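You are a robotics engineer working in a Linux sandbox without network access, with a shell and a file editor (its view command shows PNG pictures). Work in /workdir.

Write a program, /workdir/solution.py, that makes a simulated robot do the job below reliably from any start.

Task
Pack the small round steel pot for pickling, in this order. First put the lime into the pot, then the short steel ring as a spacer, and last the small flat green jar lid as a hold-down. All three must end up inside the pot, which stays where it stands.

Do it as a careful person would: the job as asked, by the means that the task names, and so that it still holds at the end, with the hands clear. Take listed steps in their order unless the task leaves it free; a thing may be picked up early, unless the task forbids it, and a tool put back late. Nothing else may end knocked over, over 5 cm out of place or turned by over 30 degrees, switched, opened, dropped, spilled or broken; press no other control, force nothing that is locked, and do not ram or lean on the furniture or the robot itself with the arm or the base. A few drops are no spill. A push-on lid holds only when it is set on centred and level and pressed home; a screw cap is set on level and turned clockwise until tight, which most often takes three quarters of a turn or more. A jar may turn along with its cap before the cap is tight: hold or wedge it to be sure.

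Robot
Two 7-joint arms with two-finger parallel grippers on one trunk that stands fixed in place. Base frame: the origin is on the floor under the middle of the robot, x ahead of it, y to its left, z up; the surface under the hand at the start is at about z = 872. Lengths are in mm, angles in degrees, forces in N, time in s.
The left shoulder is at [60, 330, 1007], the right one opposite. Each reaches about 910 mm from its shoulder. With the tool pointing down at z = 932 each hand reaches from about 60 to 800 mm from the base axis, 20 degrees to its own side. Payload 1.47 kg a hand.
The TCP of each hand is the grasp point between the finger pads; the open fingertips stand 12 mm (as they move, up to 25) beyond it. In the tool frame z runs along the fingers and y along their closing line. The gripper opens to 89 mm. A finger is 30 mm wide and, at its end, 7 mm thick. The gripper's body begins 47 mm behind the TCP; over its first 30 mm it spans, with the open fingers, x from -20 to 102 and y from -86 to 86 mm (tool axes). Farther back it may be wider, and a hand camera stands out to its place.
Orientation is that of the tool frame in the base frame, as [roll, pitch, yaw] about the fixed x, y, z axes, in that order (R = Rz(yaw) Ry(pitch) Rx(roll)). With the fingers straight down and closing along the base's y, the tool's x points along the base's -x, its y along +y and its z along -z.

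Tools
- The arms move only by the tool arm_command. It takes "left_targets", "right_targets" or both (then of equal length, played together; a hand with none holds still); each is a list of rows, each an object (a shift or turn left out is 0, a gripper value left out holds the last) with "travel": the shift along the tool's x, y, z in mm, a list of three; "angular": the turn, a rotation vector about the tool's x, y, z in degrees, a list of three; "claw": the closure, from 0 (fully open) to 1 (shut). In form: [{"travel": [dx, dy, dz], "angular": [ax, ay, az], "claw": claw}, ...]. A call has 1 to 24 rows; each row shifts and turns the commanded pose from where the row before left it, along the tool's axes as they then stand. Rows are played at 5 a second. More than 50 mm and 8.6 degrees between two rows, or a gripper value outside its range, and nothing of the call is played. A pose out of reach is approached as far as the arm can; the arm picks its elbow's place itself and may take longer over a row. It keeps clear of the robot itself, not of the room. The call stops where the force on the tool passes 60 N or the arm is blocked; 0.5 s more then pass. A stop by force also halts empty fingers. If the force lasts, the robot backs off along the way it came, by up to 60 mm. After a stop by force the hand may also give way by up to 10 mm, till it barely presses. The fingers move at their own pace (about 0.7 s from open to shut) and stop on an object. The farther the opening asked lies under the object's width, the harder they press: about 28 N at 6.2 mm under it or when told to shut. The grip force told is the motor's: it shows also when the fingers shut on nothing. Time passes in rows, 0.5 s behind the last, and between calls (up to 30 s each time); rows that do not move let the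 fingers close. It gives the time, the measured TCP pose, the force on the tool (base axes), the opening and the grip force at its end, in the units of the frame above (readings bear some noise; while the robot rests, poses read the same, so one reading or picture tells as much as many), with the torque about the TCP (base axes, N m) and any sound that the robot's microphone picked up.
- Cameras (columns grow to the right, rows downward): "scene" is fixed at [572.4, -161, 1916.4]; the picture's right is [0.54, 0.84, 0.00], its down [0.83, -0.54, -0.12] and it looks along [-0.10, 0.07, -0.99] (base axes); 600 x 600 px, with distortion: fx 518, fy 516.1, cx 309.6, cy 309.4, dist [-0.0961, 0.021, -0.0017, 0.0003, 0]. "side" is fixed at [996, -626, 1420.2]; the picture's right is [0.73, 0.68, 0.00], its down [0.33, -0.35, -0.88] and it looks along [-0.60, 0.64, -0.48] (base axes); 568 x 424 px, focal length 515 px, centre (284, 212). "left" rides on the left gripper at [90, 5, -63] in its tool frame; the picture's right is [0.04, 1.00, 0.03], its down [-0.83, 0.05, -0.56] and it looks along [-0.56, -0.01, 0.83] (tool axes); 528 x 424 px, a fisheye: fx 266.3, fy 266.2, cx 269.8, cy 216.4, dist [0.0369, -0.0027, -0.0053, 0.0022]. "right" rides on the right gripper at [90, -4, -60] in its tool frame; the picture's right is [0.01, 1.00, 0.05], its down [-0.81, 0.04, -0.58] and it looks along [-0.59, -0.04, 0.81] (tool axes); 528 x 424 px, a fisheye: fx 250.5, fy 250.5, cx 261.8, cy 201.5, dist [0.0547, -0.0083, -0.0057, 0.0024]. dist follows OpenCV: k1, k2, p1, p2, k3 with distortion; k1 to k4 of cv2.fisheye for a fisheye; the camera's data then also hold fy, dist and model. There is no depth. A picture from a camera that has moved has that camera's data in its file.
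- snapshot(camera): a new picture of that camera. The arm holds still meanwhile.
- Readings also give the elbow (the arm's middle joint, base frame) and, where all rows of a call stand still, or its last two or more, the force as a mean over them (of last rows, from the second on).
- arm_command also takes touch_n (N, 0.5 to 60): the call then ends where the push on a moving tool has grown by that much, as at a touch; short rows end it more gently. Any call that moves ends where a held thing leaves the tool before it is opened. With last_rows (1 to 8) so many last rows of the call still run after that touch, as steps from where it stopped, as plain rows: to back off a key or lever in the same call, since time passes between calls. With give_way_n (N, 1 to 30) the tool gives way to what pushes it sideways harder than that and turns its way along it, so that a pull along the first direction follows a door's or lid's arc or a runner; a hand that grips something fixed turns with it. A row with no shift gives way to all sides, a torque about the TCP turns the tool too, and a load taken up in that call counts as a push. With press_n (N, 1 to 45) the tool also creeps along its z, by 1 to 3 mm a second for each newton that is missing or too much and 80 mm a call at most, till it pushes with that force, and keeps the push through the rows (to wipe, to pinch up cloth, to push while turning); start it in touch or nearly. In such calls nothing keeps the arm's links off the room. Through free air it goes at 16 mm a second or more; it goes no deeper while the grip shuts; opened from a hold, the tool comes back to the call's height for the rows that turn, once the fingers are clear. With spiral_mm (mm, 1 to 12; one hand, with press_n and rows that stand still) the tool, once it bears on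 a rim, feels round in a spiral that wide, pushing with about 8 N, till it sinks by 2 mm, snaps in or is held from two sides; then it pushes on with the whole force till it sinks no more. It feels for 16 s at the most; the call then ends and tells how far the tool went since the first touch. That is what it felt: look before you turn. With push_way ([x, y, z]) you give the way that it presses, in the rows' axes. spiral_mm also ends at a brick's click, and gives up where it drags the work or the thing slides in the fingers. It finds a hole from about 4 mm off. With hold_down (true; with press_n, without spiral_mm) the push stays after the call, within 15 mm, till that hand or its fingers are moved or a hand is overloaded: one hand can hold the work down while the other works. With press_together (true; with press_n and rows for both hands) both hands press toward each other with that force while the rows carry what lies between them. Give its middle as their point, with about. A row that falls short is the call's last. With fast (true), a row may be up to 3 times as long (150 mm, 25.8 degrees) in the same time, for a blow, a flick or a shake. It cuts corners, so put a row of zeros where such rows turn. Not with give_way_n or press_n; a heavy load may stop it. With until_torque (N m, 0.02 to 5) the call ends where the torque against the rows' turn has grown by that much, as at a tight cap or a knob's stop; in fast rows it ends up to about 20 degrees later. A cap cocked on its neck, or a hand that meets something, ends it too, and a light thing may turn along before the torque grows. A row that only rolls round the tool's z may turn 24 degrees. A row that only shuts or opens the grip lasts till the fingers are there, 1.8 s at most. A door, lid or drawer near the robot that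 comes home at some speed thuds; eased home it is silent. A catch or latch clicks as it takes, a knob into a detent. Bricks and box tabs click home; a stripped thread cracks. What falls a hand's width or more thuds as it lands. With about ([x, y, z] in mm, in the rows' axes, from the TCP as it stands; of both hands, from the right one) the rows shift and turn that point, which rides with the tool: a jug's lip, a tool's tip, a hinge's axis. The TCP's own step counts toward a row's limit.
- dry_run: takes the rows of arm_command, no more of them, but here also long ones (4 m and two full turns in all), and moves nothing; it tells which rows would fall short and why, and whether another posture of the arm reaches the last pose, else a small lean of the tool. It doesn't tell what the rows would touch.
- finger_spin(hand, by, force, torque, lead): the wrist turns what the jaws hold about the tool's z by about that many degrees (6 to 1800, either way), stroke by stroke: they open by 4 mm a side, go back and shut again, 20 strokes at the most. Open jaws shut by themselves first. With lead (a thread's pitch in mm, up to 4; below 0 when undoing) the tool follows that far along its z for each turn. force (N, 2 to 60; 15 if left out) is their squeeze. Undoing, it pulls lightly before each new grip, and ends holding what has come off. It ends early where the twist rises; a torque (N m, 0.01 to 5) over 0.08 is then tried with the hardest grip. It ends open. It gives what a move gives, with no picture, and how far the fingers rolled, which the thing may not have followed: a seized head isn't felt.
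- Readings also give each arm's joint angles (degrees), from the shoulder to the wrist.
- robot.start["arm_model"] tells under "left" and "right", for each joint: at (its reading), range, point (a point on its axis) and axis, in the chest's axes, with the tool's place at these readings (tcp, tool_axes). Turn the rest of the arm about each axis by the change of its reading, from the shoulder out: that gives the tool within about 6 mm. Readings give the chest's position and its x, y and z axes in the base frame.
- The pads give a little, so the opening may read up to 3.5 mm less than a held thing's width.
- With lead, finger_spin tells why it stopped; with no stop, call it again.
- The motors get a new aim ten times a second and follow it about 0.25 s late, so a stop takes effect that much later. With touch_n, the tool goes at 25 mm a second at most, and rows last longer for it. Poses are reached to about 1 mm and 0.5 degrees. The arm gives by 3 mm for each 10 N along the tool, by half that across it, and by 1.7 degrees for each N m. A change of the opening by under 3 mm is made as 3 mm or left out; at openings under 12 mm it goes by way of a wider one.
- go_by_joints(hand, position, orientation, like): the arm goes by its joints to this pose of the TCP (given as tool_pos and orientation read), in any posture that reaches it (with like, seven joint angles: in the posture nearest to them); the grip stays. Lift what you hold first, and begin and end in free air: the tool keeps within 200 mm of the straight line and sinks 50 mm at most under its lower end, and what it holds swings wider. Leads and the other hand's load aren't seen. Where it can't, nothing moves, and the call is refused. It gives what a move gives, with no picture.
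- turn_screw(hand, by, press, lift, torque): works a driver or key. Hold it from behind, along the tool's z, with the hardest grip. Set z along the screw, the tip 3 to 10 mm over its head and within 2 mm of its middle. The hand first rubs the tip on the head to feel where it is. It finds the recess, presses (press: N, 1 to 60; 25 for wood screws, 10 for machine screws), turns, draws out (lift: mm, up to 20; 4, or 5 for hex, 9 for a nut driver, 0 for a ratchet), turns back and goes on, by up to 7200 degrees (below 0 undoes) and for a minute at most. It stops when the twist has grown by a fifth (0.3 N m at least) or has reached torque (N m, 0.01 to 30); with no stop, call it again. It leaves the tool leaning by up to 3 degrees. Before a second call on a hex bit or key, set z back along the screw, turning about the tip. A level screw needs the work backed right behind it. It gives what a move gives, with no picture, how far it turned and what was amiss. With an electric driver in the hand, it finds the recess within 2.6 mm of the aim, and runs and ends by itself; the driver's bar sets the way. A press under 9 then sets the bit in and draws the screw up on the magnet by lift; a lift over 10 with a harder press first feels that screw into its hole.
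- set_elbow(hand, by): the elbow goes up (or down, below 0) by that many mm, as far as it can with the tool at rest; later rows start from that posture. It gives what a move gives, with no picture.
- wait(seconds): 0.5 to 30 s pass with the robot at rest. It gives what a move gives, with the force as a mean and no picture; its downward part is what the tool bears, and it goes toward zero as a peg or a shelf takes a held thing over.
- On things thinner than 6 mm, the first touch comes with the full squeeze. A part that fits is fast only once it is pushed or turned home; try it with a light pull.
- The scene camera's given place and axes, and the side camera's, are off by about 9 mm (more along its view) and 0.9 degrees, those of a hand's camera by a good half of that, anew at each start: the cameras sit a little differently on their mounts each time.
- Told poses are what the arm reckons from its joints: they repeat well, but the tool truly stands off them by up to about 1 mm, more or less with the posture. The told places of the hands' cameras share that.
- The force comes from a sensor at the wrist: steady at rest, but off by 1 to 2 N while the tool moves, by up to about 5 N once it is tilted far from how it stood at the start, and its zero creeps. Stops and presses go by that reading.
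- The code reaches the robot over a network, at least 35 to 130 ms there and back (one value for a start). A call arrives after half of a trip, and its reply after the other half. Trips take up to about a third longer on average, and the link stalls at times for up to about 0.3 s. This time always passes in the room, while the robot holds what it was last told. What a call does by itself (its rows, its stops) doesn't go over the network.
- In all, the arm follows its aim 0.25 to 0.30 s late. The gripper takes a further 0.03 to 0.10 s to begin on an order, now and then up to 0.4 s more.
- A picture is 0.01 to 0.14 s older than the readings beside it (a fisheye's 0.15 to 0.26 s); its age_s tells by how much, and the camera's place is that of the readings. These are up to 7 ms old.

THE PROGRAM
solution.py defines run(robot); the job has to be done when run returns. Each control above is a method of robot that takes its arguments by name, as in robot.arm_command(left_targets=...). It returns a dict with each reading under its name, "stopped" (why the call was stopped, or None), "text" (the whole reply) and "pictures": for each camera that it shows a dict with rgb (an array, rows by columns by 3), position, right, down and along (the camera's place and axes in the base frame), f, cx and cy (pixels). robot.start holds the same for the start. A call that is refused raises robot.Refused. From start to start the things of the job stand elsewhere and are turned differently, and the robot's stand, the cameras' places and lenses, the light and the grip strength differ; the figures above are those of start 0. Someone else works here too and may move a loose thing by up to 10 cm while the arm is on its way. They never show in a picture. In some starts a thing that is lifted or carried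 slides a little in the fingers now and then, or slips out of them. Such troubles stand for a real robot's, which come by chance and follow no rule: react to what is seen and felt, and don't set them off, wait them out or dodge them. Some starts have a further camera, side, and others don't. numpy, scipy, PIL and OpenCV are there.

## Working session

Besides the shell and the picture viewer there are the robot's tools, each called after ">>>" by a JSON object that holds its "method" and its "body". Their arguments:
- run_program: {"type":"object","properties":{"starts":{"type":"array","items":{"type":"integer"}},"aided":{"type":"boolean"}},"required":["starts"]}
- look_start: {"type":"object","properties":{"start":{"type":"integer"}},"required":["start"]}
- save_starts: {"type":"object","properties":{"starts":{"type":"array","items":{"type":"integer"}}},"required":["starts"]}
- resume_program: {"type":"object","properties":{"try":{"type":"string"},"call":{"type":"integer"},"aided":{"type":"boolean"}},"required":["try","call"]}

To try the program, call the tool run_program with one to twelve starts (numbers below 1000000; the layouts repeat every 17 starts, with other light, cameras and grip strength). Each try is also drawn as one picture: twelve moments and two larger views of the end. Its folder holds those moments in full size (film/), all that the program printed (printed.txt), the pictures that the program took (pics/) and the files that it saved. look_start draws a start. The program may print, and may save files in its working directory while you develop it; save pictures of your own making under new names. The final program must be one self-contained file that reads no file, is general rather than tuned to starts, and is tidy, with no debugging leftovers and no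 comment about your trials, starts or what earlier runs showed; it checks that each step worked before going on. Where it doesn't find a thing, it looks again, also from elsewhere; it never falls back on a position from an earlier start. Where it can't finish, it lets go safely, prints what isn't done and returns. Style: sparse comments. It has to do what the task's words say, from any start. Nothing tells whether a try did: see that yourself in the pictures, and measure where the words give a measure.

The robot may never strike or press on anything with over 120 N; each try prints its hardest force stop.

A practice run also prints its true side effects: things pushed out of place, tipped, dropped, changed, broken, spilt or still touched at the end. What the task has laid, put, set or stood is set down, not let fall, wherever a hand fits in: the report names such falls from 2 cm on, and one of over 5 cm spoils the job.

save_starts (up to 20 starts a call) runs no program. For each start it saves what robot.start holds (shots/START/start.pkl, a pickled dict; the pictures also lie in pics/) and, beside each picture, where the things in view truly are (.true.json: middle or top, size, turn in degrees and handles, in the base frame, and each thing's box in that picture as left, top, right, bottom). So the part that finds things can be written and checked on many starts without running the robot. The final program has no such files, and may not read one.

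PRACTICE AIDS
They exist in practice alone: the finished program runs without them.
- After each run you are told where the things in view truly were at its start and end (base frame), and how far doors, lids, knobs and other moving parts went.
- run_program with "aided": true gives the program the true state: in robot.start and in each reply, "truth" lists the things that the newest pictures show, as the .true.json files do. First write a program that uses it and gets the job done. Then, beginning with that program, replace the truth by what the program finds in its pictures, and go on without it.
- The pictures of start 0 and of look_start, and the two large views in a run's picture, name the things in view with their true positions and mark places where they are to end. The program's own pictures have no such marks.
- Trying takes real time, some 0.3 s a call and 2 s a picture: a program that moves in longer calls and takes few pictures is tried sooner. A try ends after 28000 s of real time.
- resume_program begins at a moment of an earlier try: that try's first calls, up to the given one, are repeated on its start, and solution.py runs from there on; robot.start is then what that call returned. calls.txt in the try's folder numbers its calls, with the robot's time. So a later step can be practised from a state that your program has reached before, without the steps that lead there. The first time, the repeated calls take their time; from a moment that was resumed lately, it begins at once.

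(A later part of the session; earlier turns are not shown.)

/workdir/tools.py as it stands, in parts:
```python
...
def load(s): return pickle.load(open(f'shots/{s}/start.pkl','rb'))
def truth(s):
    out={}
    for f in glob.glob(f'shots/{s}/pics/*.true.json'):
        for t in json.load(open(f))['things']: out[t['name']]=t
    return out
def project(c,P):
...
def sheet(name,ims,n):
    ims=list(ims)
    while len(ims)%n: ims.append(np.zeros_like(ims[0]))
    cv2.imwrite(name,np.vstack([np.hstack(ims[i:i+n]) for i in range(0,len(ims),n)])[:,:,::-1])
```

>>> {"method": "run_program", "body": {"starts": [0], "aided": true}}

```text
start 0: the program ran to its end; ended at 37 s after 30 calls; force stops 0; side effects: none; picture: runs/003_start0/film.png
truly, at the start (base frame, mm): lime middle [365.0, -244.0, 892.0], turned -124.0 degrees; steel grease pot middle [614.0, -190.0, 914.0], turned -153.0 degrees; biscuit ring middle [698.0, 124.0, 887.0], turned 166.0 degrees; jar lid middle [782.0, -72.0, 878.0], turned 75.0 degrees; soap pump middle [431.0, 401.0, 1029.0], slid to -0.0 (shut 0.0, open 15.0)
truly, at the end (base frame, mm): lime middle [365.0, -244.0, 892.0], turned -124.0 degrees; steel grease pot middle [614.0, -190.0, 914.0], turned -153.0 degrees; biscuit ring middle [698.0, 124.0, 887.0], turned 166.0 degrees; jar lid middle [782.0, -32.0, 878.0], turned 75.0 degrees; batter jug middle [704.0, 335.0, 934.0], turned 39.0 degrees; disposal button middle [853.0, -391.0, 881.0], slid to -0.0 (shut 0.0, open 5.0); salad spinner lid middle [940.0, 307.0, 1019.0], turned 45.0 degrees; salad spinner basket middle [940.0, 307.0, 923.0], turned to -0.0 degrees (shut 0.0, open 360.0); salad spinner bowl middle [940.0, 307.0, 937.0], turned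 45.0 degrees; salad spinner crank middle [945.0, 312.0, 1015.0], turned to 0.0 degrees (shut 0.0, open 360.0); soap pump middle [431.0, 401.0, 1029.0], slid to -0.0 (shut 0.0, open 15.0)
truly, parts that move: soap pump slides from 0 (shut) to 15 (open) mm: -0 at the start, -0 to -0 on the way, -0 at the end; disposal button slides from 0 (shut) to 5 (open) mm: -0 at the start, -0 to -0 on the way, -0 at the end; salad spinner crank turns from 0 (shut) to 360 (open) degrees: 0 at the start, 0 to 0 on the way, 0 at the end; salad spinner basket turns from 0 (shut) to 360 (open) degrees: -0 at the start, -0 to -0 on the way, -0 at the end
 'foot_top_z': [872.0, 1001.0]}, {'name': 'disposal button', 'centre': [853.0, -391.0, 881.0], 'handles': [[853.0, -391.0, 884.0]], 'moves': 'slides', 'axis': [0.0, 0.0, -1.0], 'now': -0.0, 'shut_open': [0.0, 5.0]}, {'name': 'lettuce heart', 'centre': [1169.0, 175.0, 890.0], 'size': [95.0, 44.0, 38.0], 'yaw': 75.0, 'tilt': 4, 'foot_top_z': [868.0, 913.0]}, {'name': 'brass key', 'centre': [1249.0, -61.0, 873.0], 'size': [52.0, 24.0, 2.0], 'yaw': 134.0, 'tilt': 180, 'foot_top_z': [872.0, 874.0]}, {'name': 'soap pump', 'centre': [431.0, 401.0, 1029.0], 'handles': [[420.0, 404.0, 1035.0]], 'moves': 'slides', 'axis': [0.0, 0.0, -1.0], 'now': -0.0, 'shut_open': [0.0, 15.0]}, {'name': 'batter jug', 'centre': [704.0, 335.0, 934.0], 'size': [151.0, 101.0, 123.0], 'yaw': 39.0, 'tilt': 0, 'foot_top_z': [872.0, 996.0], 'handles': [[756.0, 377.0, 941.0]]}], 'pictures': {}}
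right t 24.2 to [ 879.3  -37.2 1010. ] err [-4.1 -1.6 -2.1] 0.44 F [-0.1  2.4 -1.8] op 0.0 None [19.8, 69.7, -1.3, 21.7, 2.0, 43.6, -0.5]
[336.0, -232.1, 1059.0] chest axes: [[1.0, 0.0, 0.0], [0.0, 1.0, 0.0], [0.0, 0.0, 1.0]]
right t 26.0 to [778.1 -73.4 925.8] err [-0.3 -1.2  0.2] 0.39 F [-0.2  2.5 -1.8] op 0.0 None [20.1, 38.2, -0.6, 87.9, 0.0, 13.9, 0.0]
right t 28.7 to [778.1 -73.4 900.8] err [ 0.7  0.1 10.1] 0.41 F [-0.3  2.3 -0.7] op 0.0 stopped in row 11 (right hand): the force on the tool changed by as much as was asked; the commanded pose now lies on the row's line, as far along as the tool got [20.2, 39.8, -0.6, 87.8, -0.1, 12.5, 0.2]
corner over lid [0.74880688 0.11106949 0.06670144]
right t 30.9 to [778.8 -33.3 910.9] err [ 0.4 -0.2  0.2] 0.24 F [-0.5  1.6  3.3] op 0.0 None [25.0, 42.7, -3.2, 82.9, -0.8, 14.2, 4.4]
chest axes: [[1.0, 0.0, 0.0001], [0.0, 1.0, 0.0], [-0.0001, 0.0, 1.0]]
[([783.0, -32.0, 878.0], 0), ([940.0, 307.0, 1019.0], 0)]
right t 33.2 to [739.2 -33.5 911.1] err [ 1.2  0.2 -0.4] 0.61 F [1.1 2.3 6.1] op 0.0 None [28.0, 36.0, -5.2, 94.9, -1.7, 8.7, 6.8]
chest axes: [[1.0, 0.0, 0.0002], [0.0, 1.0, 0.0], [-0.0002, 0.0, 1.0]]
[([745.0, -32.0, 878.0], 0), ([940.0, 307.0, 1019.0], 0)]
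right t 35.5 to [780.4 -33.3 910.7] err [-1.8  0.5  0. ] 0.54 F [-0.8  2.3  2.7] op 0.0 None [24.7, 42.8, -2.7, 82.4, -0.7, 15.2, 4.3]
chest axes: [[1.0, 0.0, 0.0001], [0.0, 1.0, 0.0], [-0.0001, 0.0, 1.0]]
[([782.0, -32.0, 878.0], 0), ([940.0, 307.0, 1019.0], 0)]
right t 36.5 to [778.6 -32.8 970.7] err [ 0.  -0.6 -3.2] 0.22 F [ 0.3  2.2 -1.5] op 0.0 None [24.5, 38.5, -2.5, 79.7, -0.8, 22.5, 4.0]
```

```bash
cd /workdir; cut -c1-230 runs/003_start0/printed.txt | sed -n 7,21p | grep -v chest; python3 -c "
from tools import *
S=pickle.load(open('runs/003_start0/shots.pkl','rb'))
ims=[]
for s,ax in zip(S[:3],(1,1,0)):
    p,R,o=s['tag'];c=s['pictures']['scene']
    zz,yy=np.meshgrid(np.arange(-260,40,.4),np.arange(-100,100,.4))
    u=project(c,p+zz[...,None]*R[:,2]+yy[...,None]*R[:,ax]).astype('f4')
    im=cv2.remap(c['rgb'],u[...,0],u[...,1],cv2.INTER_CUBIC)
    for z in range(-250,40,50): cv2.line(im,(int((z+260)/.4),0),(int((z+260)/.4),500),(255,0,0),1);cv2.putText(im,str(z),(int((z+260)/.4),12),0,.4,(255,0,0))
    for y in range(-75,100,25): cv2.line(im,(0,int((y+100)/.4)),(750,int((y+100)/.4)),(0,0,255),1);cv2.putText(im,str(y),(720,int((y+100)/.4)),0,.4,(0,0,255))
    ims.append(im)
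ims.append(S[3]['pictures']['scene']['rgb'][130:490,:540]);ims[-1]=cv2.resize(ims[-1],(750,500))
sheet('v/a.png',ims,2)
"
```

```text
wrist 604.442625422264 {'stopped': None, 'text': 'every row is in reach', 'every row is in reach': '', 'truth': [{'name': 'lime', 'centre': [365.0, -244.0, 892.0], 'size': [49.0, 49.0, 46.0], 'yaw': -124.0, 'tilt': 18, 'foot_top_z
right t 18.9 to [ 832.2  -54.1 1010. ] err [-0.4 -1.1  2.8] 0.23 F [ 0.2  2.8 -1. ] op 0.0 None [19.8, 44.5, -0.3, 65.7, 0.1, 24.7, -0.1]
wrist 633.8352767146715 {'stopped': None, 'text': 'every row is in reach', 'every row is in reach': '', 'truth': [{'name': 'lime', 'centre': [365.0, -244.0, 892.0], 'size': [49.0, 49.0, 46.0], 'yaw': -124.0, 'tilt': 18, 'foot_top_
right t 20.6 to [ 860.4  -44.  1010. ] err [-0.4  0.6 -0.5] 0.25 F [-0.1  2.4 -1.7] op 0.0 None [19.7, 55.2, -0.1, 47.5, 0.2, 32.4, 0.0]
wrist 641.682811179162 {'stopped': None, 'text': 'every row is in reach', 'every row is in reach': '', 'truth': [{'name': 'lime', 'centre': [365.0, -244.0, 892.0], 'size': [49.0, 49.0, 46.0], 'yaw': -124.0, 'tilt': 18, 'foot_top_z
right t 21.5 to [ 868.   -41.3 1010. ] err [-0.2 -0.2 -0.6] 0.29 F [-0.1  2.6 -1.8] op 0.0 None [19.8, 59.4, -0.3, 40.3, 0.0, 35.3, 0.0]
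wrist 647.5709106182217 {'stopped': None, 'text': 'every row is in reach', 'every row is in reach': '', 'truth': [{'name': 'lime', 'centre': [365.0, -244.0, 892.0], 'size': [49.0, 49.0, 46.0], 'yaw': -124.0, 'tilt': 18, 'foot_top_
right t 22.5 to [ 873.6  -39.3 1010. ] err [0.3 0.2 0.5] 0.47 F [-0.3  2.6 -1.5] op 0.0 None [19.6, 65.0, 0.2, 30.1, 0.4, 39.8, -0.1]
wrist 653.461045813011 {'stopped': None, 'text': 'right hand would fall short: row 1 (row 1: the arm is stretched; short by 5.0 mm and 0.0 degrees; no clear posture reaches the last pose from here)', 'right hand would fall short':
right t 24.2 to [ 879.3  -37.2 1010. ] err [-4.1 -1.6 -2.1] 0.44 F [-0.1  2.4 -1.8] op 0.0 None [19.8, 69.7, -1.3, 21.7, 2.0, 43.6, -0.5]
```

View /workdir/v/a.png

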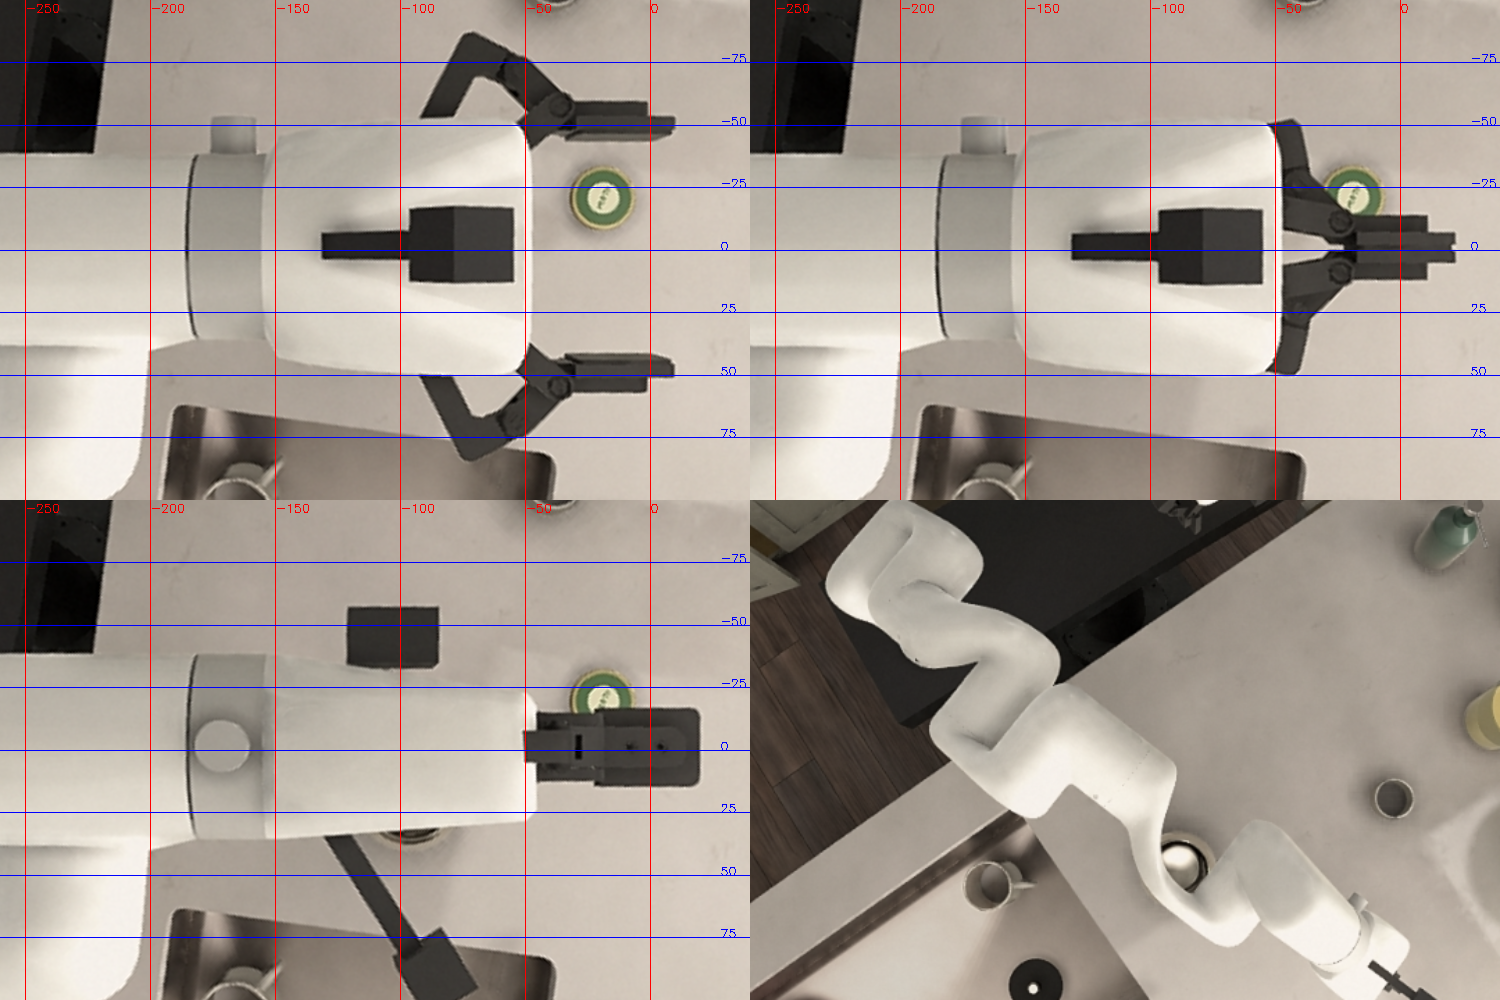

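```bash
cd /workdir; mkdir -p parts; cat > parts/a_head.py <<'E'
"""Pack the pot: first the lime, then the steel ring, last the jar lid. Units: mm, degrees, N."""
from dataclasses import dataclass, replace
from itertools import product

import cv2
import numpy as np
from scipy import ndimage
from scipy.optimize import least_squares
from scipy.spatial.transform import Rotation

UP = np.array([0.0, 0.0, 1.0])
FULL_OPENING = 88.9
PAD_HALF_WIDTH = 15.0


class Setback(Exception):
    """A step did not work; it may be tried again."""


@dataclass
class Thing:
    """A round thing: the middle of its top circle (of the lime, its centre) and its radius."""
    name: str
    at: np.ndarray
    radius: float

    @property
    def top(self):
        return self.at[2] + (self.radius if self.name == "lime" else 0.0)


def unit(heading):
    a = np.radians(heading)
    return np.stack([np.cos(a), np.sin(a), np.zeros_like(a)], -1)


def bearing(v):
    return np.degrees(np.arctan2(v[1], v[0]))


def wrap(angle):
    return (angle + 180.0) % 360.0 - 180.0


def apart(a, b):
    return np.linalg.norm((np.asarray(a) - b)[..., :2], axis=-1)


E
cat > parts/c_arm.py <<'E'
# ---------------------------------------------------------------- the arms

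def axes(angles):
    """Tool axes for (heading, tilt, spin): the fingers lean from straight down toward the heading."""
    heading, tilt, spin = angles
    return Rotation.from_euler("ZYZ", [heading, -tilt, spin], degrees=True).as_matrix() * [1, -1, -1]


def tip_reach(opening):
    """How far the fingertips stand beyond the TCP; they swing on 55 mm links."""
    return np.sqrt(55.0 ** 2 - (opening / 2 - 9.0) ** 2) - 29.9


def box_points(xs, ys, zs):
    ticks = [np.linspace(a, b, int(np.ceil(abs(b - a) / 12)) + 1) for a, b in (xs, ys, zs)]
    return np.stack(np.meshgrid(*ticks), -1).reshape(-1, 3)


def finger_points(opening):
    y, z = opening / 2, tip_reach(opening)
    one = np.vstack([box_points((-15, 15), (y, y + 7), (z - 40, z)),
                     box_points((-8, 8), (y, y + 13), (z - 40, z - 11)),
                     box_points((-13, 13), (y, y + 20), (z - 56, z - 42)),
                     box_points((-8, 8), (y, y + 33), (z - 70, z - 55)),
                     box_points((-8, 8), (y, 50 + 0.8 * y), (-85, z - 72))])
    return np.vstack([one, one * [1, -1, 1]])


HAND_POINTS = np.vstack([box_points((-24, 30), (-52, 52), (-80, -47)),
                         box_points((-33, 35), (-50, 50), (-150, -80)),
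                         box_points((-58, -33), (-20, 20), (-122, -84)),
                         box_points((72, 108), (-20, 20), (-92, -47)),
                         box_points((35, 72), (-8, 8), (-130, -85)),
                         box_points((-39, 39), (-25, 25), (-285, -150)),
                         box_points((-25, 25), (-45, 45), (-285, -150))])


def gap(points, thing):
    """Distance of each point from an upright thing; the pot bulges below its rim."""
    below = thing.top - points[:, 2]
    radius = thing.radius + 2.0
    if thing.name == "pot":
        radius = radius + 0.3 * thing.radius * (1 - (1 - np.clip(below / thing.radius, 0, 1)) ** 2)
    beside = apart(points, thing.at) - radius
    return np.where(below < 0, np.hypot(np.maximum(beside, 0), below), np.maximum(beside, -below))


class Arm:
    def __init__(self, robot, side):
        self.robot, self.side = robot, side
        model = robot.start["arm_model"][side]
        shoulder, elbow, wrist = np.array(model["point"])[[1, 3, 5]]
        self.shoulder = shoulder @ np.array(robot.start["chest axes"]) + robot.start["chest position"]
        self.upper, self.fore = np.linalg.norm(elbow - shoulder), np.linalg.norm(wrist - elbow)
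        hand = np.array(model["tcp"]) - wrist
        self.hand_along = abs(hand @ model["axis"][6])
        self.hand_across = np.sqrt(hand @ hand - self.hand_along ** 2)
        self.read(robot.start)
        out = self.heading_to(self.pos)
        self.angles = np.array([out + wrap(bearing(self.axes[:, 0]) - out), 0.0, 0.0])

    def read(self, reply):
        self.pos = np.array(reply[self.side + "_tool_pos"], float)
        self.axes = Rotation.from_euler("xyz", reply[self.side + "_orientation"], degrees=True).as_matrix()
        self.opening = reply[self.side + "_opening"]
        self.squeeze = reply[self.side + "_grasp_force"]

    def heading_to(self, point):
        return bearing(point - self.shoulder)

    def wrist(self, pos, angles):
        z = axes(angles)[:, 2]
        back = pos - self.hand_along * z
        inward = self.shoulder - back
        inward -= (inward @ z) * z
        return back + self.hand_across * inward / np.linalg.norm(inward)

    def reaches(self, pos, angles, spare=5.0):
        return np.linalg.norm(self.wrist(pos, angles) - self.shoulder) < self.upper + self.fore - spare

    def clearance(self, pos, angles, opening, things, counter):
        """Least distance of the hand and forearm from the things and, fingers apart, from the counter."""
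        turn = axes(angles)
        wrist = self.wrist(pos, angles)
        span = np.linalg.norm(wrist - self.shoulder)
        out = (wrist - self.shoulder) / span
        along = min((span ** 2 + self.upper ** 2 - self.fore ** 2) / (2 * span), self.upper)
        elbow = self.shoulder + along * out + 0.8 * np.sqrt(self.upper ** 2 - along ** 2) * UP
        across = np.cross(out, turn[:, 2])
        across /= np.linalg.norm(across)
        forearm = np.array([wrist + t * (elbow - wrist) + s * across
                            for t, s in product(np.linspace(0, 0.8, 9), (-65, -30, 0, 30, 65))])
        body = pos + HAND_POINTS @ turn.T
        hand = np.vstack([body, pos + finger_points(opening) @ turn.T])
        gaps = [body[:, 2].min() - counter, forearm[:, 2].min() - 45 - counter]
        for thing in things:
            gaps += [gap(hand, thing).min(), gap(forearm, thing).min() - 45]
        return min(gaps)

E
cat parts/a_head.py parts/c_arm.py > m.py; cat > feas.py <<'E'
from tools import load,truth
from m import *
for s in range(17):
    class R: start=load(s)
    T=truth(s);p=T['steel grease pot'];z0,rim=p['foot_top_z']
    pot=Thing('pot',np.array([*p['centre'][:2],rim]),p['size'][1]*.405)
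    lid=np.array([*T['jar lid']['centre'][:2],z0+1.])
    out=[]
    for side in ('left','right'):
        a=Arm(R,side);h=a.heading_to(lid);best=(-99,);bd=(-99,)
        for t,dh in product(range(0,66,3),range(-60,61,10)):
            an=(h+dh,t,0);pos=lid-axes(an)@[-15 if t else 0,0,20]
            if a.reaches(pos,an): best=max(best,(round(min(25,float(a.clearance(pos,an,88,[pot],z0)))),-t,dh))
        if best[0]<15:
          for t,dh,sp in product(range(0,66,3),range(-60,61,10),(-60,-30,0,30,60)):
            an=(h+dh,t,sp);pos=lid+10*UP-axes(an)@[-15,0,24]
            if a.reaches(pos,an): bd=max(bd,(round(float(a.clearance(pos,an,0,[pot],z0))),t,dh,sp))
        tp=next((t for t in range(70) if a.reaches(pot.at+45*UP,(a.heading_to(pot.at),t,0))),None)
        out.append((side,best,bd,'pot tilt',tp))
    print(s,*out)
E
python3 feas.py
```

```text
0 ('left', (25, -30, 0), (-99,), 'pot tilt', 19) ('right', (25, -18, 20), (-99,), 'pot tilt', 0)
1 ('left', (-30, -48, 0), (-1, 63, -30, 60), 'pot tilt', 25) ('right', (-1, -21, 10), (21, 48, 50, -60), 'pot tilt', 3)
2 ('left', (19, -54, -20), (-99,), 'pot tilt', 0) ('right', (-99,), (-99,), 'pot tilt', 16)
3 ('left', (25, -27, 20), (-99,), 'pot tilt', 4) ('right', (25, -18, 0), (-99,), 'pot tilt', 0)
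4 ('left', (25, -24, 20), (-99,), 'pot tilt', 15) ('right', (25, 0, 60), (-99,), 'pot tilt', 0)
5 ('left', (25, -42, 0), (-99,), 'pot tilt', 0) ('right', (25, -18, 10), (-99,), 'pot tilt', 0)
6 ('left', (9, -18, -20), (33, 39, -50, 60), 'pot tilt', 0) ('right', (23, -9, 10), (-99,), 'pot tilt', 0)
7 ('left', (-99,), (-99,), 'pot tilt', 13) ('right', (22, -57, 20), (-99,), 'pot tilt', 0)
8 ('left', (25, -30, 10), (-99,), 'pot tilt', 0) ('right', (25, -30, 0), (-99,), 'pot tilt', 0)
9 ('left', (-99,), (-99,), 'pot tilt', 47) ('right', (25, -51, 10), (-99,), 'pot tilt', 34)
10 ('left', (25, -15, 30), (-99,), 'pot tilt', 0) ('right', (25, -15, 30), (-99,), 'pot tilt', 0)
11 ('left', (25, -39, 10), (-99,), 'pot tilt', 0) ('right', (25, -39, 10), (-99,), 'pot tilt', 0)
12 ('left', (25, -42, 10), (-99,), 'pot tilt', 30) ('right', (25, -36, 0), (-99,), 'pot tilt', 1)
13 ('left', (25, -24, 20), (-99,), 'pot tilt', 0) ('right', (25, -12, 30), (-99,), 'pot tilt', 0)
14 ('left', (-99,), (-99,), 'pot tilt', None) ('right', (-32, -51, -10), (-14, 60, -30, 60), 'pot tilt', 25)
15 ('left', (25, -24, 20), (-99,), 'pot tilt', 0) ('right', (25, -24, 10), (-99,), 'pot tilt', 0)
16 ('left', (-26, -63, -10), (-11, 63, -20, -30), 'pot tilt', 27) ('right', (-15, -54, 20), (13, 63, 30, -30), 'pot tilt', 22)
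```

```bash
cd /workdir; cat > feas2.py <<'E'
from tools import load,truth
from m import *
from scipy.optimize import differential_evolution as de
for s in (14,16,1):
    class R: start=load(s)
    T=truth(s);p=T['steel grease pot'];z0,rim=p['foot_top_z']
    pot=Thing('pot',np.array([*p['centre'][:2],rim]),p['size'][1]*.405)
    lid=np.array([*T['jar lid']['centre'][:2],z0+11.]);r=T['jar lid']['size'][0]/2
    a=Arm(R,'right');h=a.heading_to(lid)
    for op in (0,45,88):
      for off in (0,.4,.7):
        F=finger_points(op)
        def f(v):
            an=(h+v[0],v[1],v[2]);P=F@axes(an).T;pos=lid+off*r*unit(v[3])-P[P[:,2].argmin()]
            over=max(0,np.linalg.norm(a.wrist(pos,an)-a.shoulder)-645)
            return -a.clearance(pos,an,op,[pot],z0)+5*over
        o=de(f,[(-70,70),(10,85),(-130,130),(0,360)],maxiter=40,popsize=12,seed=1,polish=False)
        print(s,op,off,round(-o.fun,1),o.x.round())
E
time python3 feas2.py
```

```text
14 0 0 -2.2 [-37.  67.  -4.  48.]
14 0 0.4 4.9 [-34.  65.  -6.  87.]
14 0 0.7 10.5 [-33.  64.  -5.  97.]
14 45 0 -5.0 [-30.  65.  -0. 230.]
14 45 0.4 2.8 [-28.  63.  -0.  94.]
14 45 0.7 8.7 [-25.  61.  -0.  95.]
14 88 0 -3.1 [-10.  55.  -0. 159.]
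14 88 0.4 3.6 [-7. 56. -0. 71.]
14 88 0.7 6.2 [-28.  69. -59. 110.]
16 0 0 20.1 [ 31.  62.  10. 219.]
16 0 0.4 27.2 [ 30.  60.  11. 275.]
16 0 0.7 32.2 [ 28.  57.   9. 276.]
16 45 0 18.3 [ 24.  62.   0. 319.]
16 45 0.4 24.8 [ 26.  61. -90. 267.]
16 45 0.7 32.2 [ 21.  57.   0. 274.]
16 88 0 18.6 [  6.  55.   0. 271.]
16 88 0.4 24.7 [  2.  52.   0. 273.]
16 88 0.7 27.3 [ 24.  66.  61. 259.]
1 0 0 30.2 [ 56.  45. -90. 148.]
1 0 0.4 35.5 [ 52.  41. -89. 292.]
1 0 0.7 39.3 [ 51.  38. -90. 279.]
1 45 0 34.1 [ 58.  54. -90. 150.]
1 45 0.4 39.4 [ 55.  50. -89. 284.]
1 45 0.7 43.2 [ 54.  46. -89. 277.]
1 88 0 24.8 [ 35.  37. -89. 291.]
1 88 0.4 39.2 [ 58.  61. -90. 278.]
1 88 0.7 36.0 [  6.  28.   3. 327.]
real	0m25.327s
user	0m25.490s
sys	0m0.036s
```

```bash
cd /workdir; cat >> parts/c_arm.py <<'E'
    def leaned(self, pos, angles, spare=3.0):
        """The same angles with as much more tilt as the reach needs."""
        heading, tilt, spin = angles
        while tilt < 85 and not self.reaches(pos, (heading, tilt, spin), spare):
            tilt += 0.5
        return np.array([heading, tilt, spin], float)

    def play(self, rows, **options):
        for i in range(0, len(rows), 24):
            reply = self.robot.arm_command(**{self.side + "_targets": rows[i:i + 24]}, **options)
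            self.read(reply)
            if reply["stopped"]:
                return reply["stopped"]
        return None

    def go(self, pos, angles=None, step=36.0, settle=False, **options):
        """Move along a straight line; returns why the move stopped early, or None."""
        angles = self.angles if angles is None else np.array(angles, float)
        start, first = self.pos, self.angles
        count = int(np.ceil(max(np.linalg.norm(pos - start) / step, np.abs(angles - first).sum() / 7, 1)))
        shares = np.arange(1, count + 1) / count
        if step > 10 and count > 1:
            shares = np.sort(np.append(shares, [0.3 / count, 1 - 0.3 / count]))
        rows, at, turn = [], self.pos, self.axes
        for share in shares:
            to = start + share * (pos - start)
            aim = axes(self.leaned(to, first + share * (angles - first)))
            swing = Rotation.from_matrix(turn.T @ aim).as_rotvec(degrees=True)
            parts = int(np.linalg.norm(swing) // 8.4) + 1
            for _ in range(parts):
                rows.append({"travel": (turn.T @ (to - at) / parts).tolist(), "angular": (swing / parts).tolist()})
                turn = turn @ Rotation.from_rotvec(swing / parts, degrees=True).as_matrix()
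            at = to
        stopped = self.play(rows + [{"travel": [0, 0, 0]}] * (2 if settle else 0), **options)
        way = np.linalg.norm(pos - start)
        done = min(np.linalg.norm(self.pos - start) / way, 1.0) if stopped and way > 1 else 1.0
        self.angles = self.leaned(self.pos, first + done * (angles - first))
        return stopped

    def set_opening(self, opening):
        self.play([{"claw": float(np.clip(1 - opening / FULL_OPENING, 0, 1))}])


E
cat > parts/x_aided.py <<'E'
import pickle
SHOTS=[]
N={'lime':'lime','pot':'steel grease pot','ring':'biscuit ring','lid':'jar lid'}
def run(robot):
    T={t['name']:t for t in robot.start['truth']}
    arms={s:Arm(robot,s) for s in ('left','right')}
    def shot(cam,tag):
        r=robot.snapshot(camera=cam);T.update({t['name']:t for t in r['truth']})
        a=arms.get(cam)
        SHOTS.append(dict(tag=tag,cam=cam,pic=r['pictures'][cam],truth={k:T[v] for k,v in N.items()},arm=a and (a.pos,a.axes,a.opening)))
        pickle.dump(SHOTS,open('shots.pkl','wb'))
    def thing(n):
        t=T[N[n]];c=np.array(t['centre'])
        if n=='lime': return Thing(n,c,t['size'][0]*.46)
        c[2]=t['foot_top_z'][1]
        return Thing(n,c,t['size'][1]*(.405 if n=='pot' else .5))
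    z0=T[N['pot']]['foot_top_z'][0];pot=thing('pot')
    def state(tag):
        print(tag,{n:((np.array(T[N[n]]['centre'])-[*pot.at[:2],z0]).tolist(),T[N[n]]['tilt']) for n in N})
    def travel(a,pos,an):
        z=max(pot.top+85,min(pos[2],a.pos[2]))
        if a.pos[2]<z-2: a.go(np.array([*a.pos[:2],z]))
        a.go(np.array([*pos[:2],max(z,pos[2])]),an,settle=True)
        if pos[2]<z: a.go(pos,an,settle=True)
    def view(a,c,tag,d=220,sides=(-55,55),t0=20):
        h=a.heading_to(c)
        for s in sides:
            for t in range(t0,80,2):
                p=c-axes((h,t,0))@(np.array([90,s,-62])+d*np.array([-.57,0,.82]))
                if a.reaches(p,(h,t,0),15): break
            travel(a,p,(h,t,0));shot(a.side,tag)
    def park(a):
        s=np.sign(a.shoulder[1]);travel(a,np.array([300,s*420,z0+380.]),(s*30,0,0))
    for a in arms.values(): park(a)
    shot('scene','parked')
    a=min(arms.values(),key=lambda a:apart(a.shoulder,pot.at))
    view(a,pot.at,'pot',190)
    hp=a.heading_to(pot.at);tp=a.leaned(pot.at+45*UP,(hp,0,0),6)[1]
    left=['lime','ring','lid']
    for n in list(left):
        left.remove(n)
        a.set_opening(89)
        view(a,thing(n).at,n)
        th=thing(n);pot=thing('pot');others=[pot]+[thing(k) for k in left];h=a.heading_to(th.at)
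        best=None
        op={'lime':2*th.radius+28,'ring':26,'lid':2*th.radius+17}[n]
        for t,dh,side in product(range(0,62,2),range(-90,91,10),(1,-1) if n=='ring' else (0,)):
            if n!='lime' and t<tp-2: continue
            an=(h+dh,t,0);R=axes(an);k=np.tan(np.radians(t+.01))
            if n=='lid': pos=np.array([*th.at[:2],z0])-unit(h+dh)*np.clip(1.5*(1/k-k),-3,15)-R@[-15,0,tip_reach(op)]
            if n=='lime': pos=th.at-R@[0,0,tip_reach(43)-5]
            if n=='ring': pos=th.at-R@[0,side*(th.radius-3),tip_reach(6)-7]-6*UP
            if not a.reaches(pos,an,7): continue
            c=a.clearance(pos,an,op,others,z0);sc=min(c,20)-.3*t-.02*abs(dh)
            if best is None or sc>best[0]: best=(sc,c,pos,an,side)
        sc,c,pos,an,side=best;R=axes(an);print(n,a.side,'clear',c,an,side)
        if c<3: continue
        a.set_opening(op)
        travel(a,pos+45*UP,an);shot(a.side,n+' low')
        if n=='lid':
            print(a.go(pos-4*UP,an,step=3,touch_n=3),a.pos-pos)
            a.go(a.pos+UP*1.0-R[:,2]*(tip_reach(2*th.radius)-tip_reach(op)))
        else: print(a.go(pos,an,step=5,touch_n=4))
        a.set_opening(0);print('grip',a.opening,a.squeeze);shot(a.side,n+' grip')
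        a.go(a.pos+40*UP,step=15);shot(a.side,n+' lifted');state('lifted')
        held=a.axes.T@(np.array(T[N[n]]['centre'])-a.pos);w=a.opening;print('held',held,w)
        an=(hp,tp if n=='lime' else an[1],0);R=axes(an)
        if n=='lid': pos=pot.at+6*UP-R@held
        else: pos=pot.at+(28 if n=='lime' else 20)*UP-R@held+R[:,1]*side*4
        travel(a,pos+25*UP,an);shot(a.side,n+' over')
        print(a.go(pos,an,step=4,touch_n=3))
        if n!='lid':
            print(a.go(pot.at-R@[0,held[1]-side*5,tip_reach(w)-10],an,step=4,touch_n=3))
            print(a.go(pot.at-R@[0,held[1]-side*9,tip_reach(w)-50],an,step=3,touch_n=2.5))
            print('tip depth',pot.top-(a.pos+R@[0,0,tip_reach(w)])[2],a.opening)
            a.go(a.pos-3*R[:,2])
        shot(a.side,n+' in');state('before release')
        a.set_opening(w+{'lime':5,'ring':8,'lid':10}[n]);print('open',a.opening)
        a.go(a.pos-45*R[:,2]+5*UP,step=10)
        a.go(a.pos+30*UP);a.set_opening(89)
        view(a,pot.at,'after '+n,170,(0,),34);state('after')
    park(a)
E
cat parts/a_head.py parts/c_arm.py parts/x_aided.py > solution.py
```

```text
(no output)
```

>>> {"method": "run_program", "body": {"starts": [0,9], "aided": true}}

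```text
start 0: the program ran to its end; ended at 157 s after 114 calls; force stops 0; side effects: none; picture: runs/004_start0/film.png
truly, at the start (base frame, mm): lime middle [365.0, -244.0, 892.0], turned -124.0 degrees; steel grease pot middle [614.0, -190.0, 914.0], turned -153.0 degrees; biscuit ring middle [698.0, 124.0, 887.0], turned 166.0 degrees; jar lid middle [782.0, -72.0, 878.0], turned 75.0 degrees; soap pump middle [431.0, 401.0, 1029.0], slid to -0.0 (shut 0.0, open 15.0)
truly, at the end (base frame, mm): lime middle [622.0, -195.0, 896.0], turned -121.0 degrees; steel grease pot middle [611.0, -188.0, 914.0], turned -156.0 degrees; biscuit ring middle [624.0, -192.0, 920.0], turned 141.0 degrees; jar lid middle [616.0, -172.0, 936.0], turned 67.0 degrees; soap pump middle [431.0, 401.0, 1029.0], slid to -0.0 (shut 0.0, open 15.0); hand soap dispenser middle [420.0, 404.0, 937.0], turned 92.0 degrees; waffle maker plug middle [353.0, 642.0, 953.0], turned 93.0 degrees; waffle maker cord middle [429.0, 622.0, 884.0]
truly, parts that move: soap pump slides from 0 (shut) to 15 (open) mm: -0 at the start, -0 to -0 on the way, -0 at the end; disposal button slides from 0 (shut) to 5 (open) mm: -0 at the start, -0 to -0 on the way, -0 at the end; salad spinner crank turns from 0 (shut) to 360 (open) degrees: 0 at the start, 0 to 0 on the way, 0 at the end; salad spinner basket turns from 0 (shut) to 360 (open) degrees: -0 at the start, -0 to -0 on the way, -0 at the end; waffle maker lid turns from 0 (shut) to 100 (open) degrees: -0 at the start, -0 to -0 on the way, -0 at the end; waffle maker start key slides from 0 (shut) to 1 (open) mm: -0 at the start, -0 to -0 on the way, -0 at the end
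lime right clear 85.6607132140714 (np.float64(15.77919588482235), 0, 0) 0
None
grip 47.6 26.7
lifted {'lime': ([-249.0, -53.0, 60.0], 17), 'pot': ([0.0, 0.0, 42.0], 0), 'ring': ([84.0, 314.0, 15.0], 0), 'lid': ([168.0, 118.0, 6.0], 0)}
held [-0.06147615 -1.16116561 18.40293224] 47.6
None
None
stopped in row 2 (right hand): the force on the tool changed by as much as was asked; the commanded pose now lies on the row's line, as far along as the tool got
tip depth 10.37131299108978 47.6
before release {'lime': ([0.0, 0.0, 81.0], 18), 'pot': ([0.0, 0.0, 42.0], 0), 'ring': ([84.0, 314.0, 15.0], 0), 'lid': ([168.0, 118.0, 6.0], 0)}
open 52.4
after {'lime': ([9.0, -12.0, 24.0], 18), 'pot': ([0.0, 0.0, 42.0], 0), 'ring': ([84.0, 314.0, 15.0], 0), 'lid': ([168.0, 118.0, 6.0], 0)}
ring right clear 77.1851848867243 (np.float64(35.44335899377536), 18, 0) 1
None
grip 8.8 27.5
lifted {'lime': ([9.0, -12.0, 24.0], 18), 'pot': ([0.0, 0.0, 42.0], 0), 'ring': ([84.0, 315.0, 56.0], 4), 'lid': ([168.0, 118.0, 6.0], 0)}
held [-2.02712252 24.00733053 25.60525054] 8.8
None
None
stopped in row 8 (right hand): the force on the tool changed by as much as was asked; the commanded pose now lies on the row's line, as far along as the tool got
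tip depth 25.48824881184521 8.8
before release {'lime': ([9.0, -9.0, 24.0], 18), 'pot': ([0.0, 0.0, 42.0], 0), 'ring': ([7.0, -5.0, 61.0], 5), 'lid': ([168.0, 118.0, 6.0], 0)}
open 16.3
after {'lime': ([8.0, -5.0, 24.0], 11), 'pot': ([-3.0, 2.0, 42.0], 0), 'ring': ([11.0, -1.0, 48.0], 21), 'lid': ([168.0, 118.0, 6.0], 0)}
lid right clear 58.26881350217275 (np.float64(19.676318279239126), 16, 0) 0
stopped in row 17 (right hand): the force on the tool changed by as much as was asked; the commanded pose now lies on the row's line, as far along as the tool got [0.54416389 0.46362296 0.39518967]
grip 60.9 27.4
lifted {'lime': ([11.0, -7.0, 24.0], 11), 'pot': ([0.0, 0.0, 42.0], 0), 'ring': ([14.0, -3.0, 48.0], 21), 'lid': ([172.0, 117.0, 46.0], 1)}
held [-8.64851119  0.23397638 17.3729246 ] 60.9
None
before release {'lime': ([11.0, -7.0, 24.0], 11), 'pot': ([0.0, 0.0, 42.0], 0), 'ring': ([14.0, -3.0, 48.0], 21), 'lid': ([-1.0, 0.0, 83.0], 0)}
open 70.7
after {'lime': ([11.0, -7.0, 24.0], 11), 'pot': ([0.0, 0.0, 42.0], 0), 'ring': ([13.0, -4.0, 48.0], 19), 'lid': ([5.0, 16.0, 64.0], 19)}

start 9: the program ran to its end; ended at 107 s after 64 calls; force stops 0; side effects: grease pot was pushed out of place; grease pot is still touched; picture: runs/004_start9/film.png
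truly, at the start (base frame, mm): lime middle [455.0, -315.0, 992.0], turned -138.0 degrees; steel grease pot middle [799.0, -66.0, 1016.0], turned 71.0 degrees; biscuit ring middle [685.0, -18.0, 985.0], turned 178.0 degrees; jar lid middle [936.0, -243.0, 975.0], turned 92.0 degrees; soap pump middle [632.0, 232.0, 1146.0], slid to -0.0 (shut 0.0, open 17.0); hand soap dispenser middle [620.0, 235.0, 1041.0], turned 97.0 degrees
truly, at the end (base frame, mm): lime middle [289.0, -408.0, 1293.0], turned -115.0 degrees; steel grease pot middle [278.0, -408.0, 1318.0], turned 26.0 degrees; biscuit ring middle [685.0, -18.0, 985.0], turned 178.0 degrees; jar lid middle [936.0, -243.0, 975.0], turned 92.0 degrees; waffle maker plug middle [454.0, 555.0, 1060.0], turned 94.0 degrees; soap pump middle [632.0, 232.0, 1146.0], slid to -0.0 (shut 0.0, open 17.0)
truly, parts that move: soap pump slides from 0 (shut) to 17 (open) mm: -0 at the start, -0 to -0 on the way, -0 at the end; dishwasher start button slides from 0 (shut) to 2 (open) mm: -0 at the start, -0 to -0 on the way, -0 at the end; dishwasher program dial turns from 0 (shut) to 240 (open) degrees: 0 at the start, 0 to 0 on the way, 0 at the end; waffle maker lid turns from 0 (shut) to 100 (open) degrees: -0 at the start, -0 to -0 on the way, -0 at the end; disposal button slides from 0 (shut) to 5 (open) mm: -0 at the start, -0 to -0 on the way, -0 at the end
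lime right clear 88.6607132140714 (np.float64(2.187722305670185), 0, 0) 0
None
grip 53.2 21.8
lifted {'lime': ([-344.0, -247.0, 62.0], 18), 'pot': ([0.0, 0.0, 47.0], 0), 'ring': ([-114.0, 48.0, 16.0], 0), 'lid': ([137.0, -177.0, 6.0], 0)}
held [-0.25962653 -1.01123393 19.7       ] 53.2
None
None
stopped in row 10 (right hand): the force on the tool changed by as much as was asked; the commanded pose now lies on the row's line, as far along as the tool got
tip depth 27.018907018909204 51.9
before release {'lime': ([14.0, 5.0, 69.0], 51), 'pot': ([0.0, 0.0, 47.0], 0), 'ring': ([-114.0, 48.0, 16.0], 0), 'lid': ([137.0, -177.0, 6.0], 0)}
open 54.3
after {'lime': ([-26.0, -28.0, 105.0], 63), 'pot': ([-39.0, -13.0, 121.0], 1), 'ring': ([-114.0, 48.0, 16.0], 0), 'lid': ([137.0, -177.0, 6.0], 0)}
ring right clear -2.7967447813677992 (np.float64(76.541680629947), 44, 0) -1
lid right clear -56.447969278613805 (np.float64(25.678327758282936), 58, 0) 0
```

```bash
cd /workdir; cat > show.py <<'E'
import sys
from tools import *
S=pickle.load(open(f'runs/{sys.argv[1]}/shots.pkl','rb'))
idx=eval(sys.argv[2]) if len(sys.argv)>2 else range(len(S))
n=int(sys.argv[3]) if len(sys.argv)>3 else 5
w=min(528,1600//n)
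ims=[]
for i in idx:
    im=cv2.resize(S[i]['pic']['rgb'],(w,w*424//528),interpolation=cv2.INTER_AREA);cv2.putText(im,f"{i} {S[i]['tag']}",(5,15),0,.5,(255,255,0),1);ims.append(im)
sheet('v/a.png',ims,n)
E
python3 show.py 004_start0 "range(25)"
```

```text
(no output)
```

View /workdir/v/a.png

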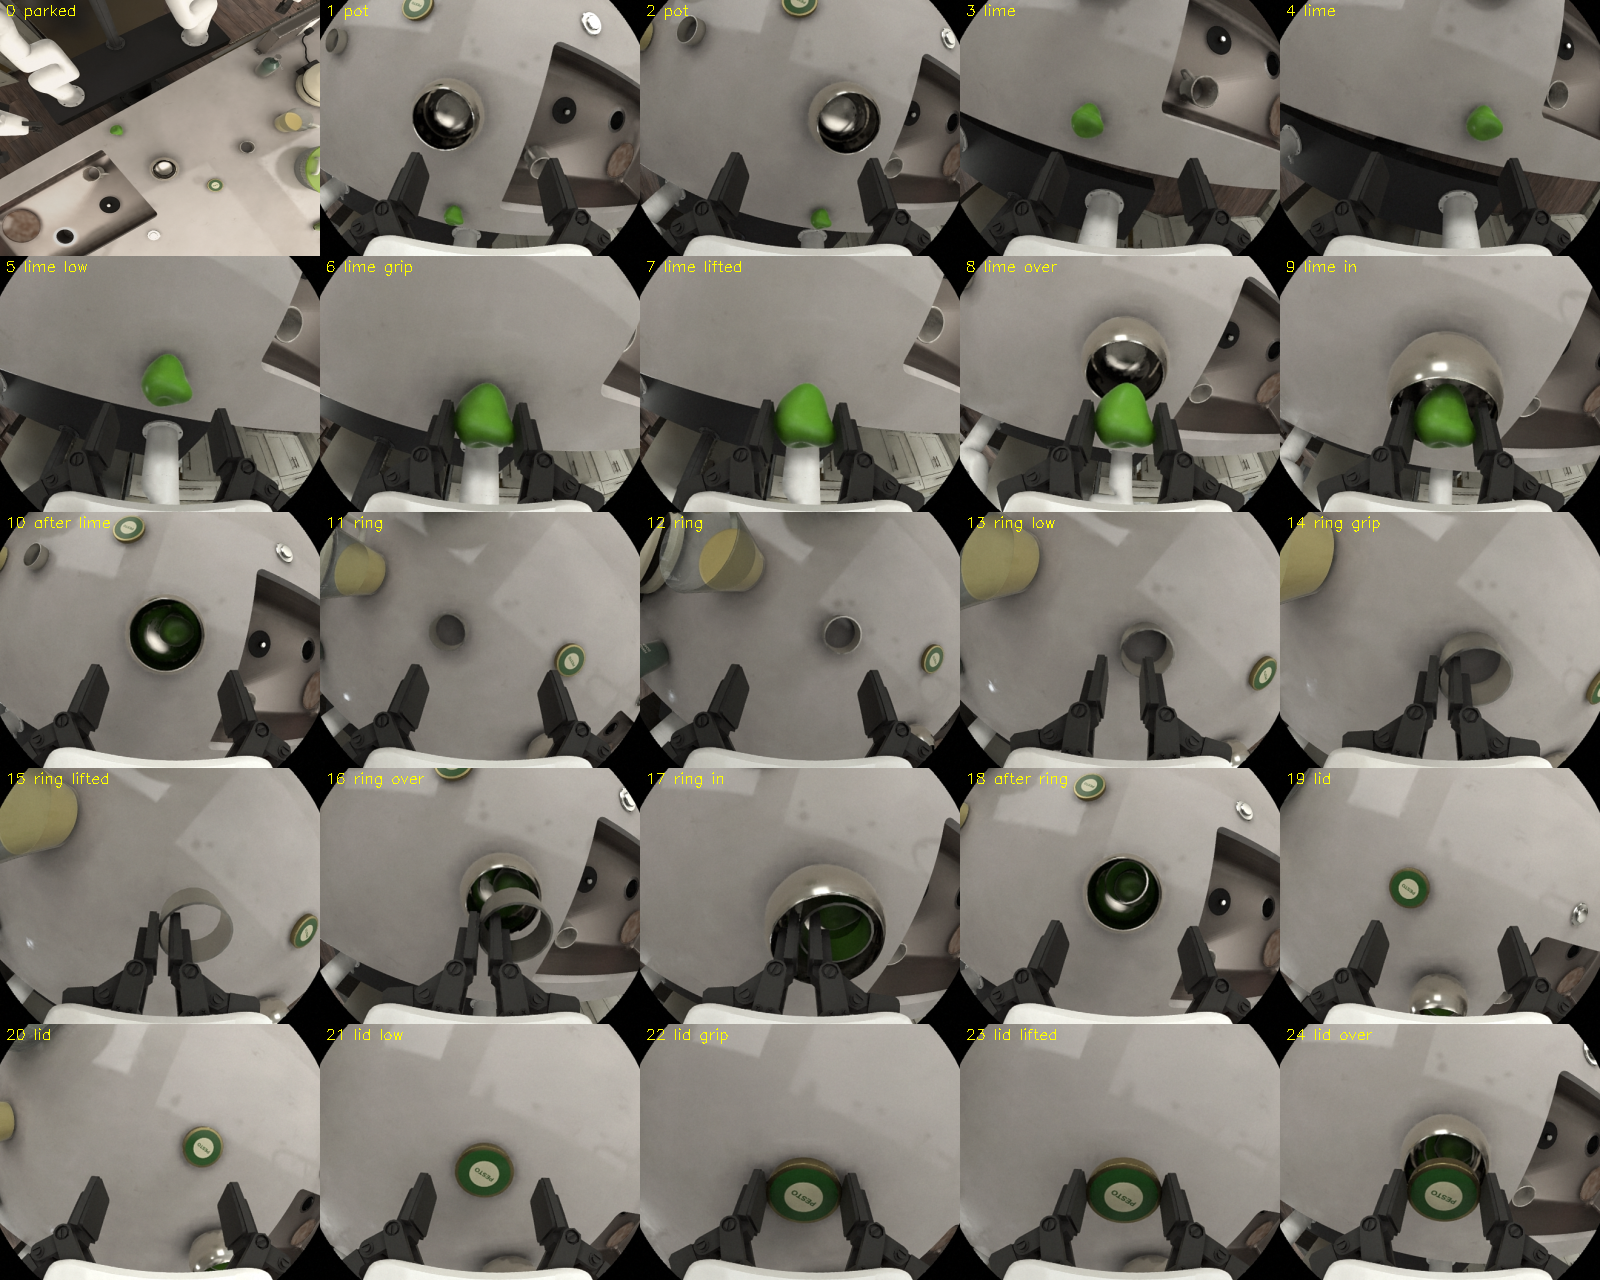

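```bash
cd /workdir; sed -n '1,/^    for a in arms.values(): park/p' parts/x_aided.py > parts/x_pre.py; cat parts/a_head.py parts/c_arm.py parts/x_pre.py > solution.py; cat >> solution.py <<'E'
    a=arms['right']
    c=thing('lime').at;h=a.heading_to(c)
    for dh in range(-90,90,20):
        an=(h+dh,0,0);out=[]
        a.set_opening(70)
        c=thing('lime').at
        a.go(np.array([*c[:2],z0+90]),an,settle=True)
        for tip in (30,23,16):
            c=thing('lime').at;y0=T['lime']['yaw']
            a.go(np.array([*c[:2],z0+tip+23.4]),an,step=15)
            a.set_opening(0);w=a.opening
            a.go(a.pos+4*UP,step=4);shot('right','g');t=T['lime']
            out.append((tip,round(wrap(h+dh-y0)),w,a.opening,round(wrap(h+dh-t['yaw'])),t['tilt'],t['centre'][2]-z0-4))
            a.go(a.pos-4*UP,step=4)
            a.set_opening(64);shot('right','o')
        print(out)
        a.go(a.pos+40*UP)
    h=a.heading_to(pot.at)
    a.set_opening(36)
    travel(a,pot.at+60*UP,(h,0,0))
    for dh in (0,9,18,27):
        out=[]
        for depth in (5,20,36):
            a.go(pot.at+(23-depth)*UP,(h+dh,0,0),step=8)
            a.set_opening(62 if depth<10 else 54);out.append(a.opening)
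            a.set_opening(36)
        shot('right','m');print(round(wrap(h+dh-T[N['pot']]['yaw'])),out,T[N['pot']]['centre'])
        a.go(pot.at+40*UP,step=15)
E
```

```text
(no output)
```

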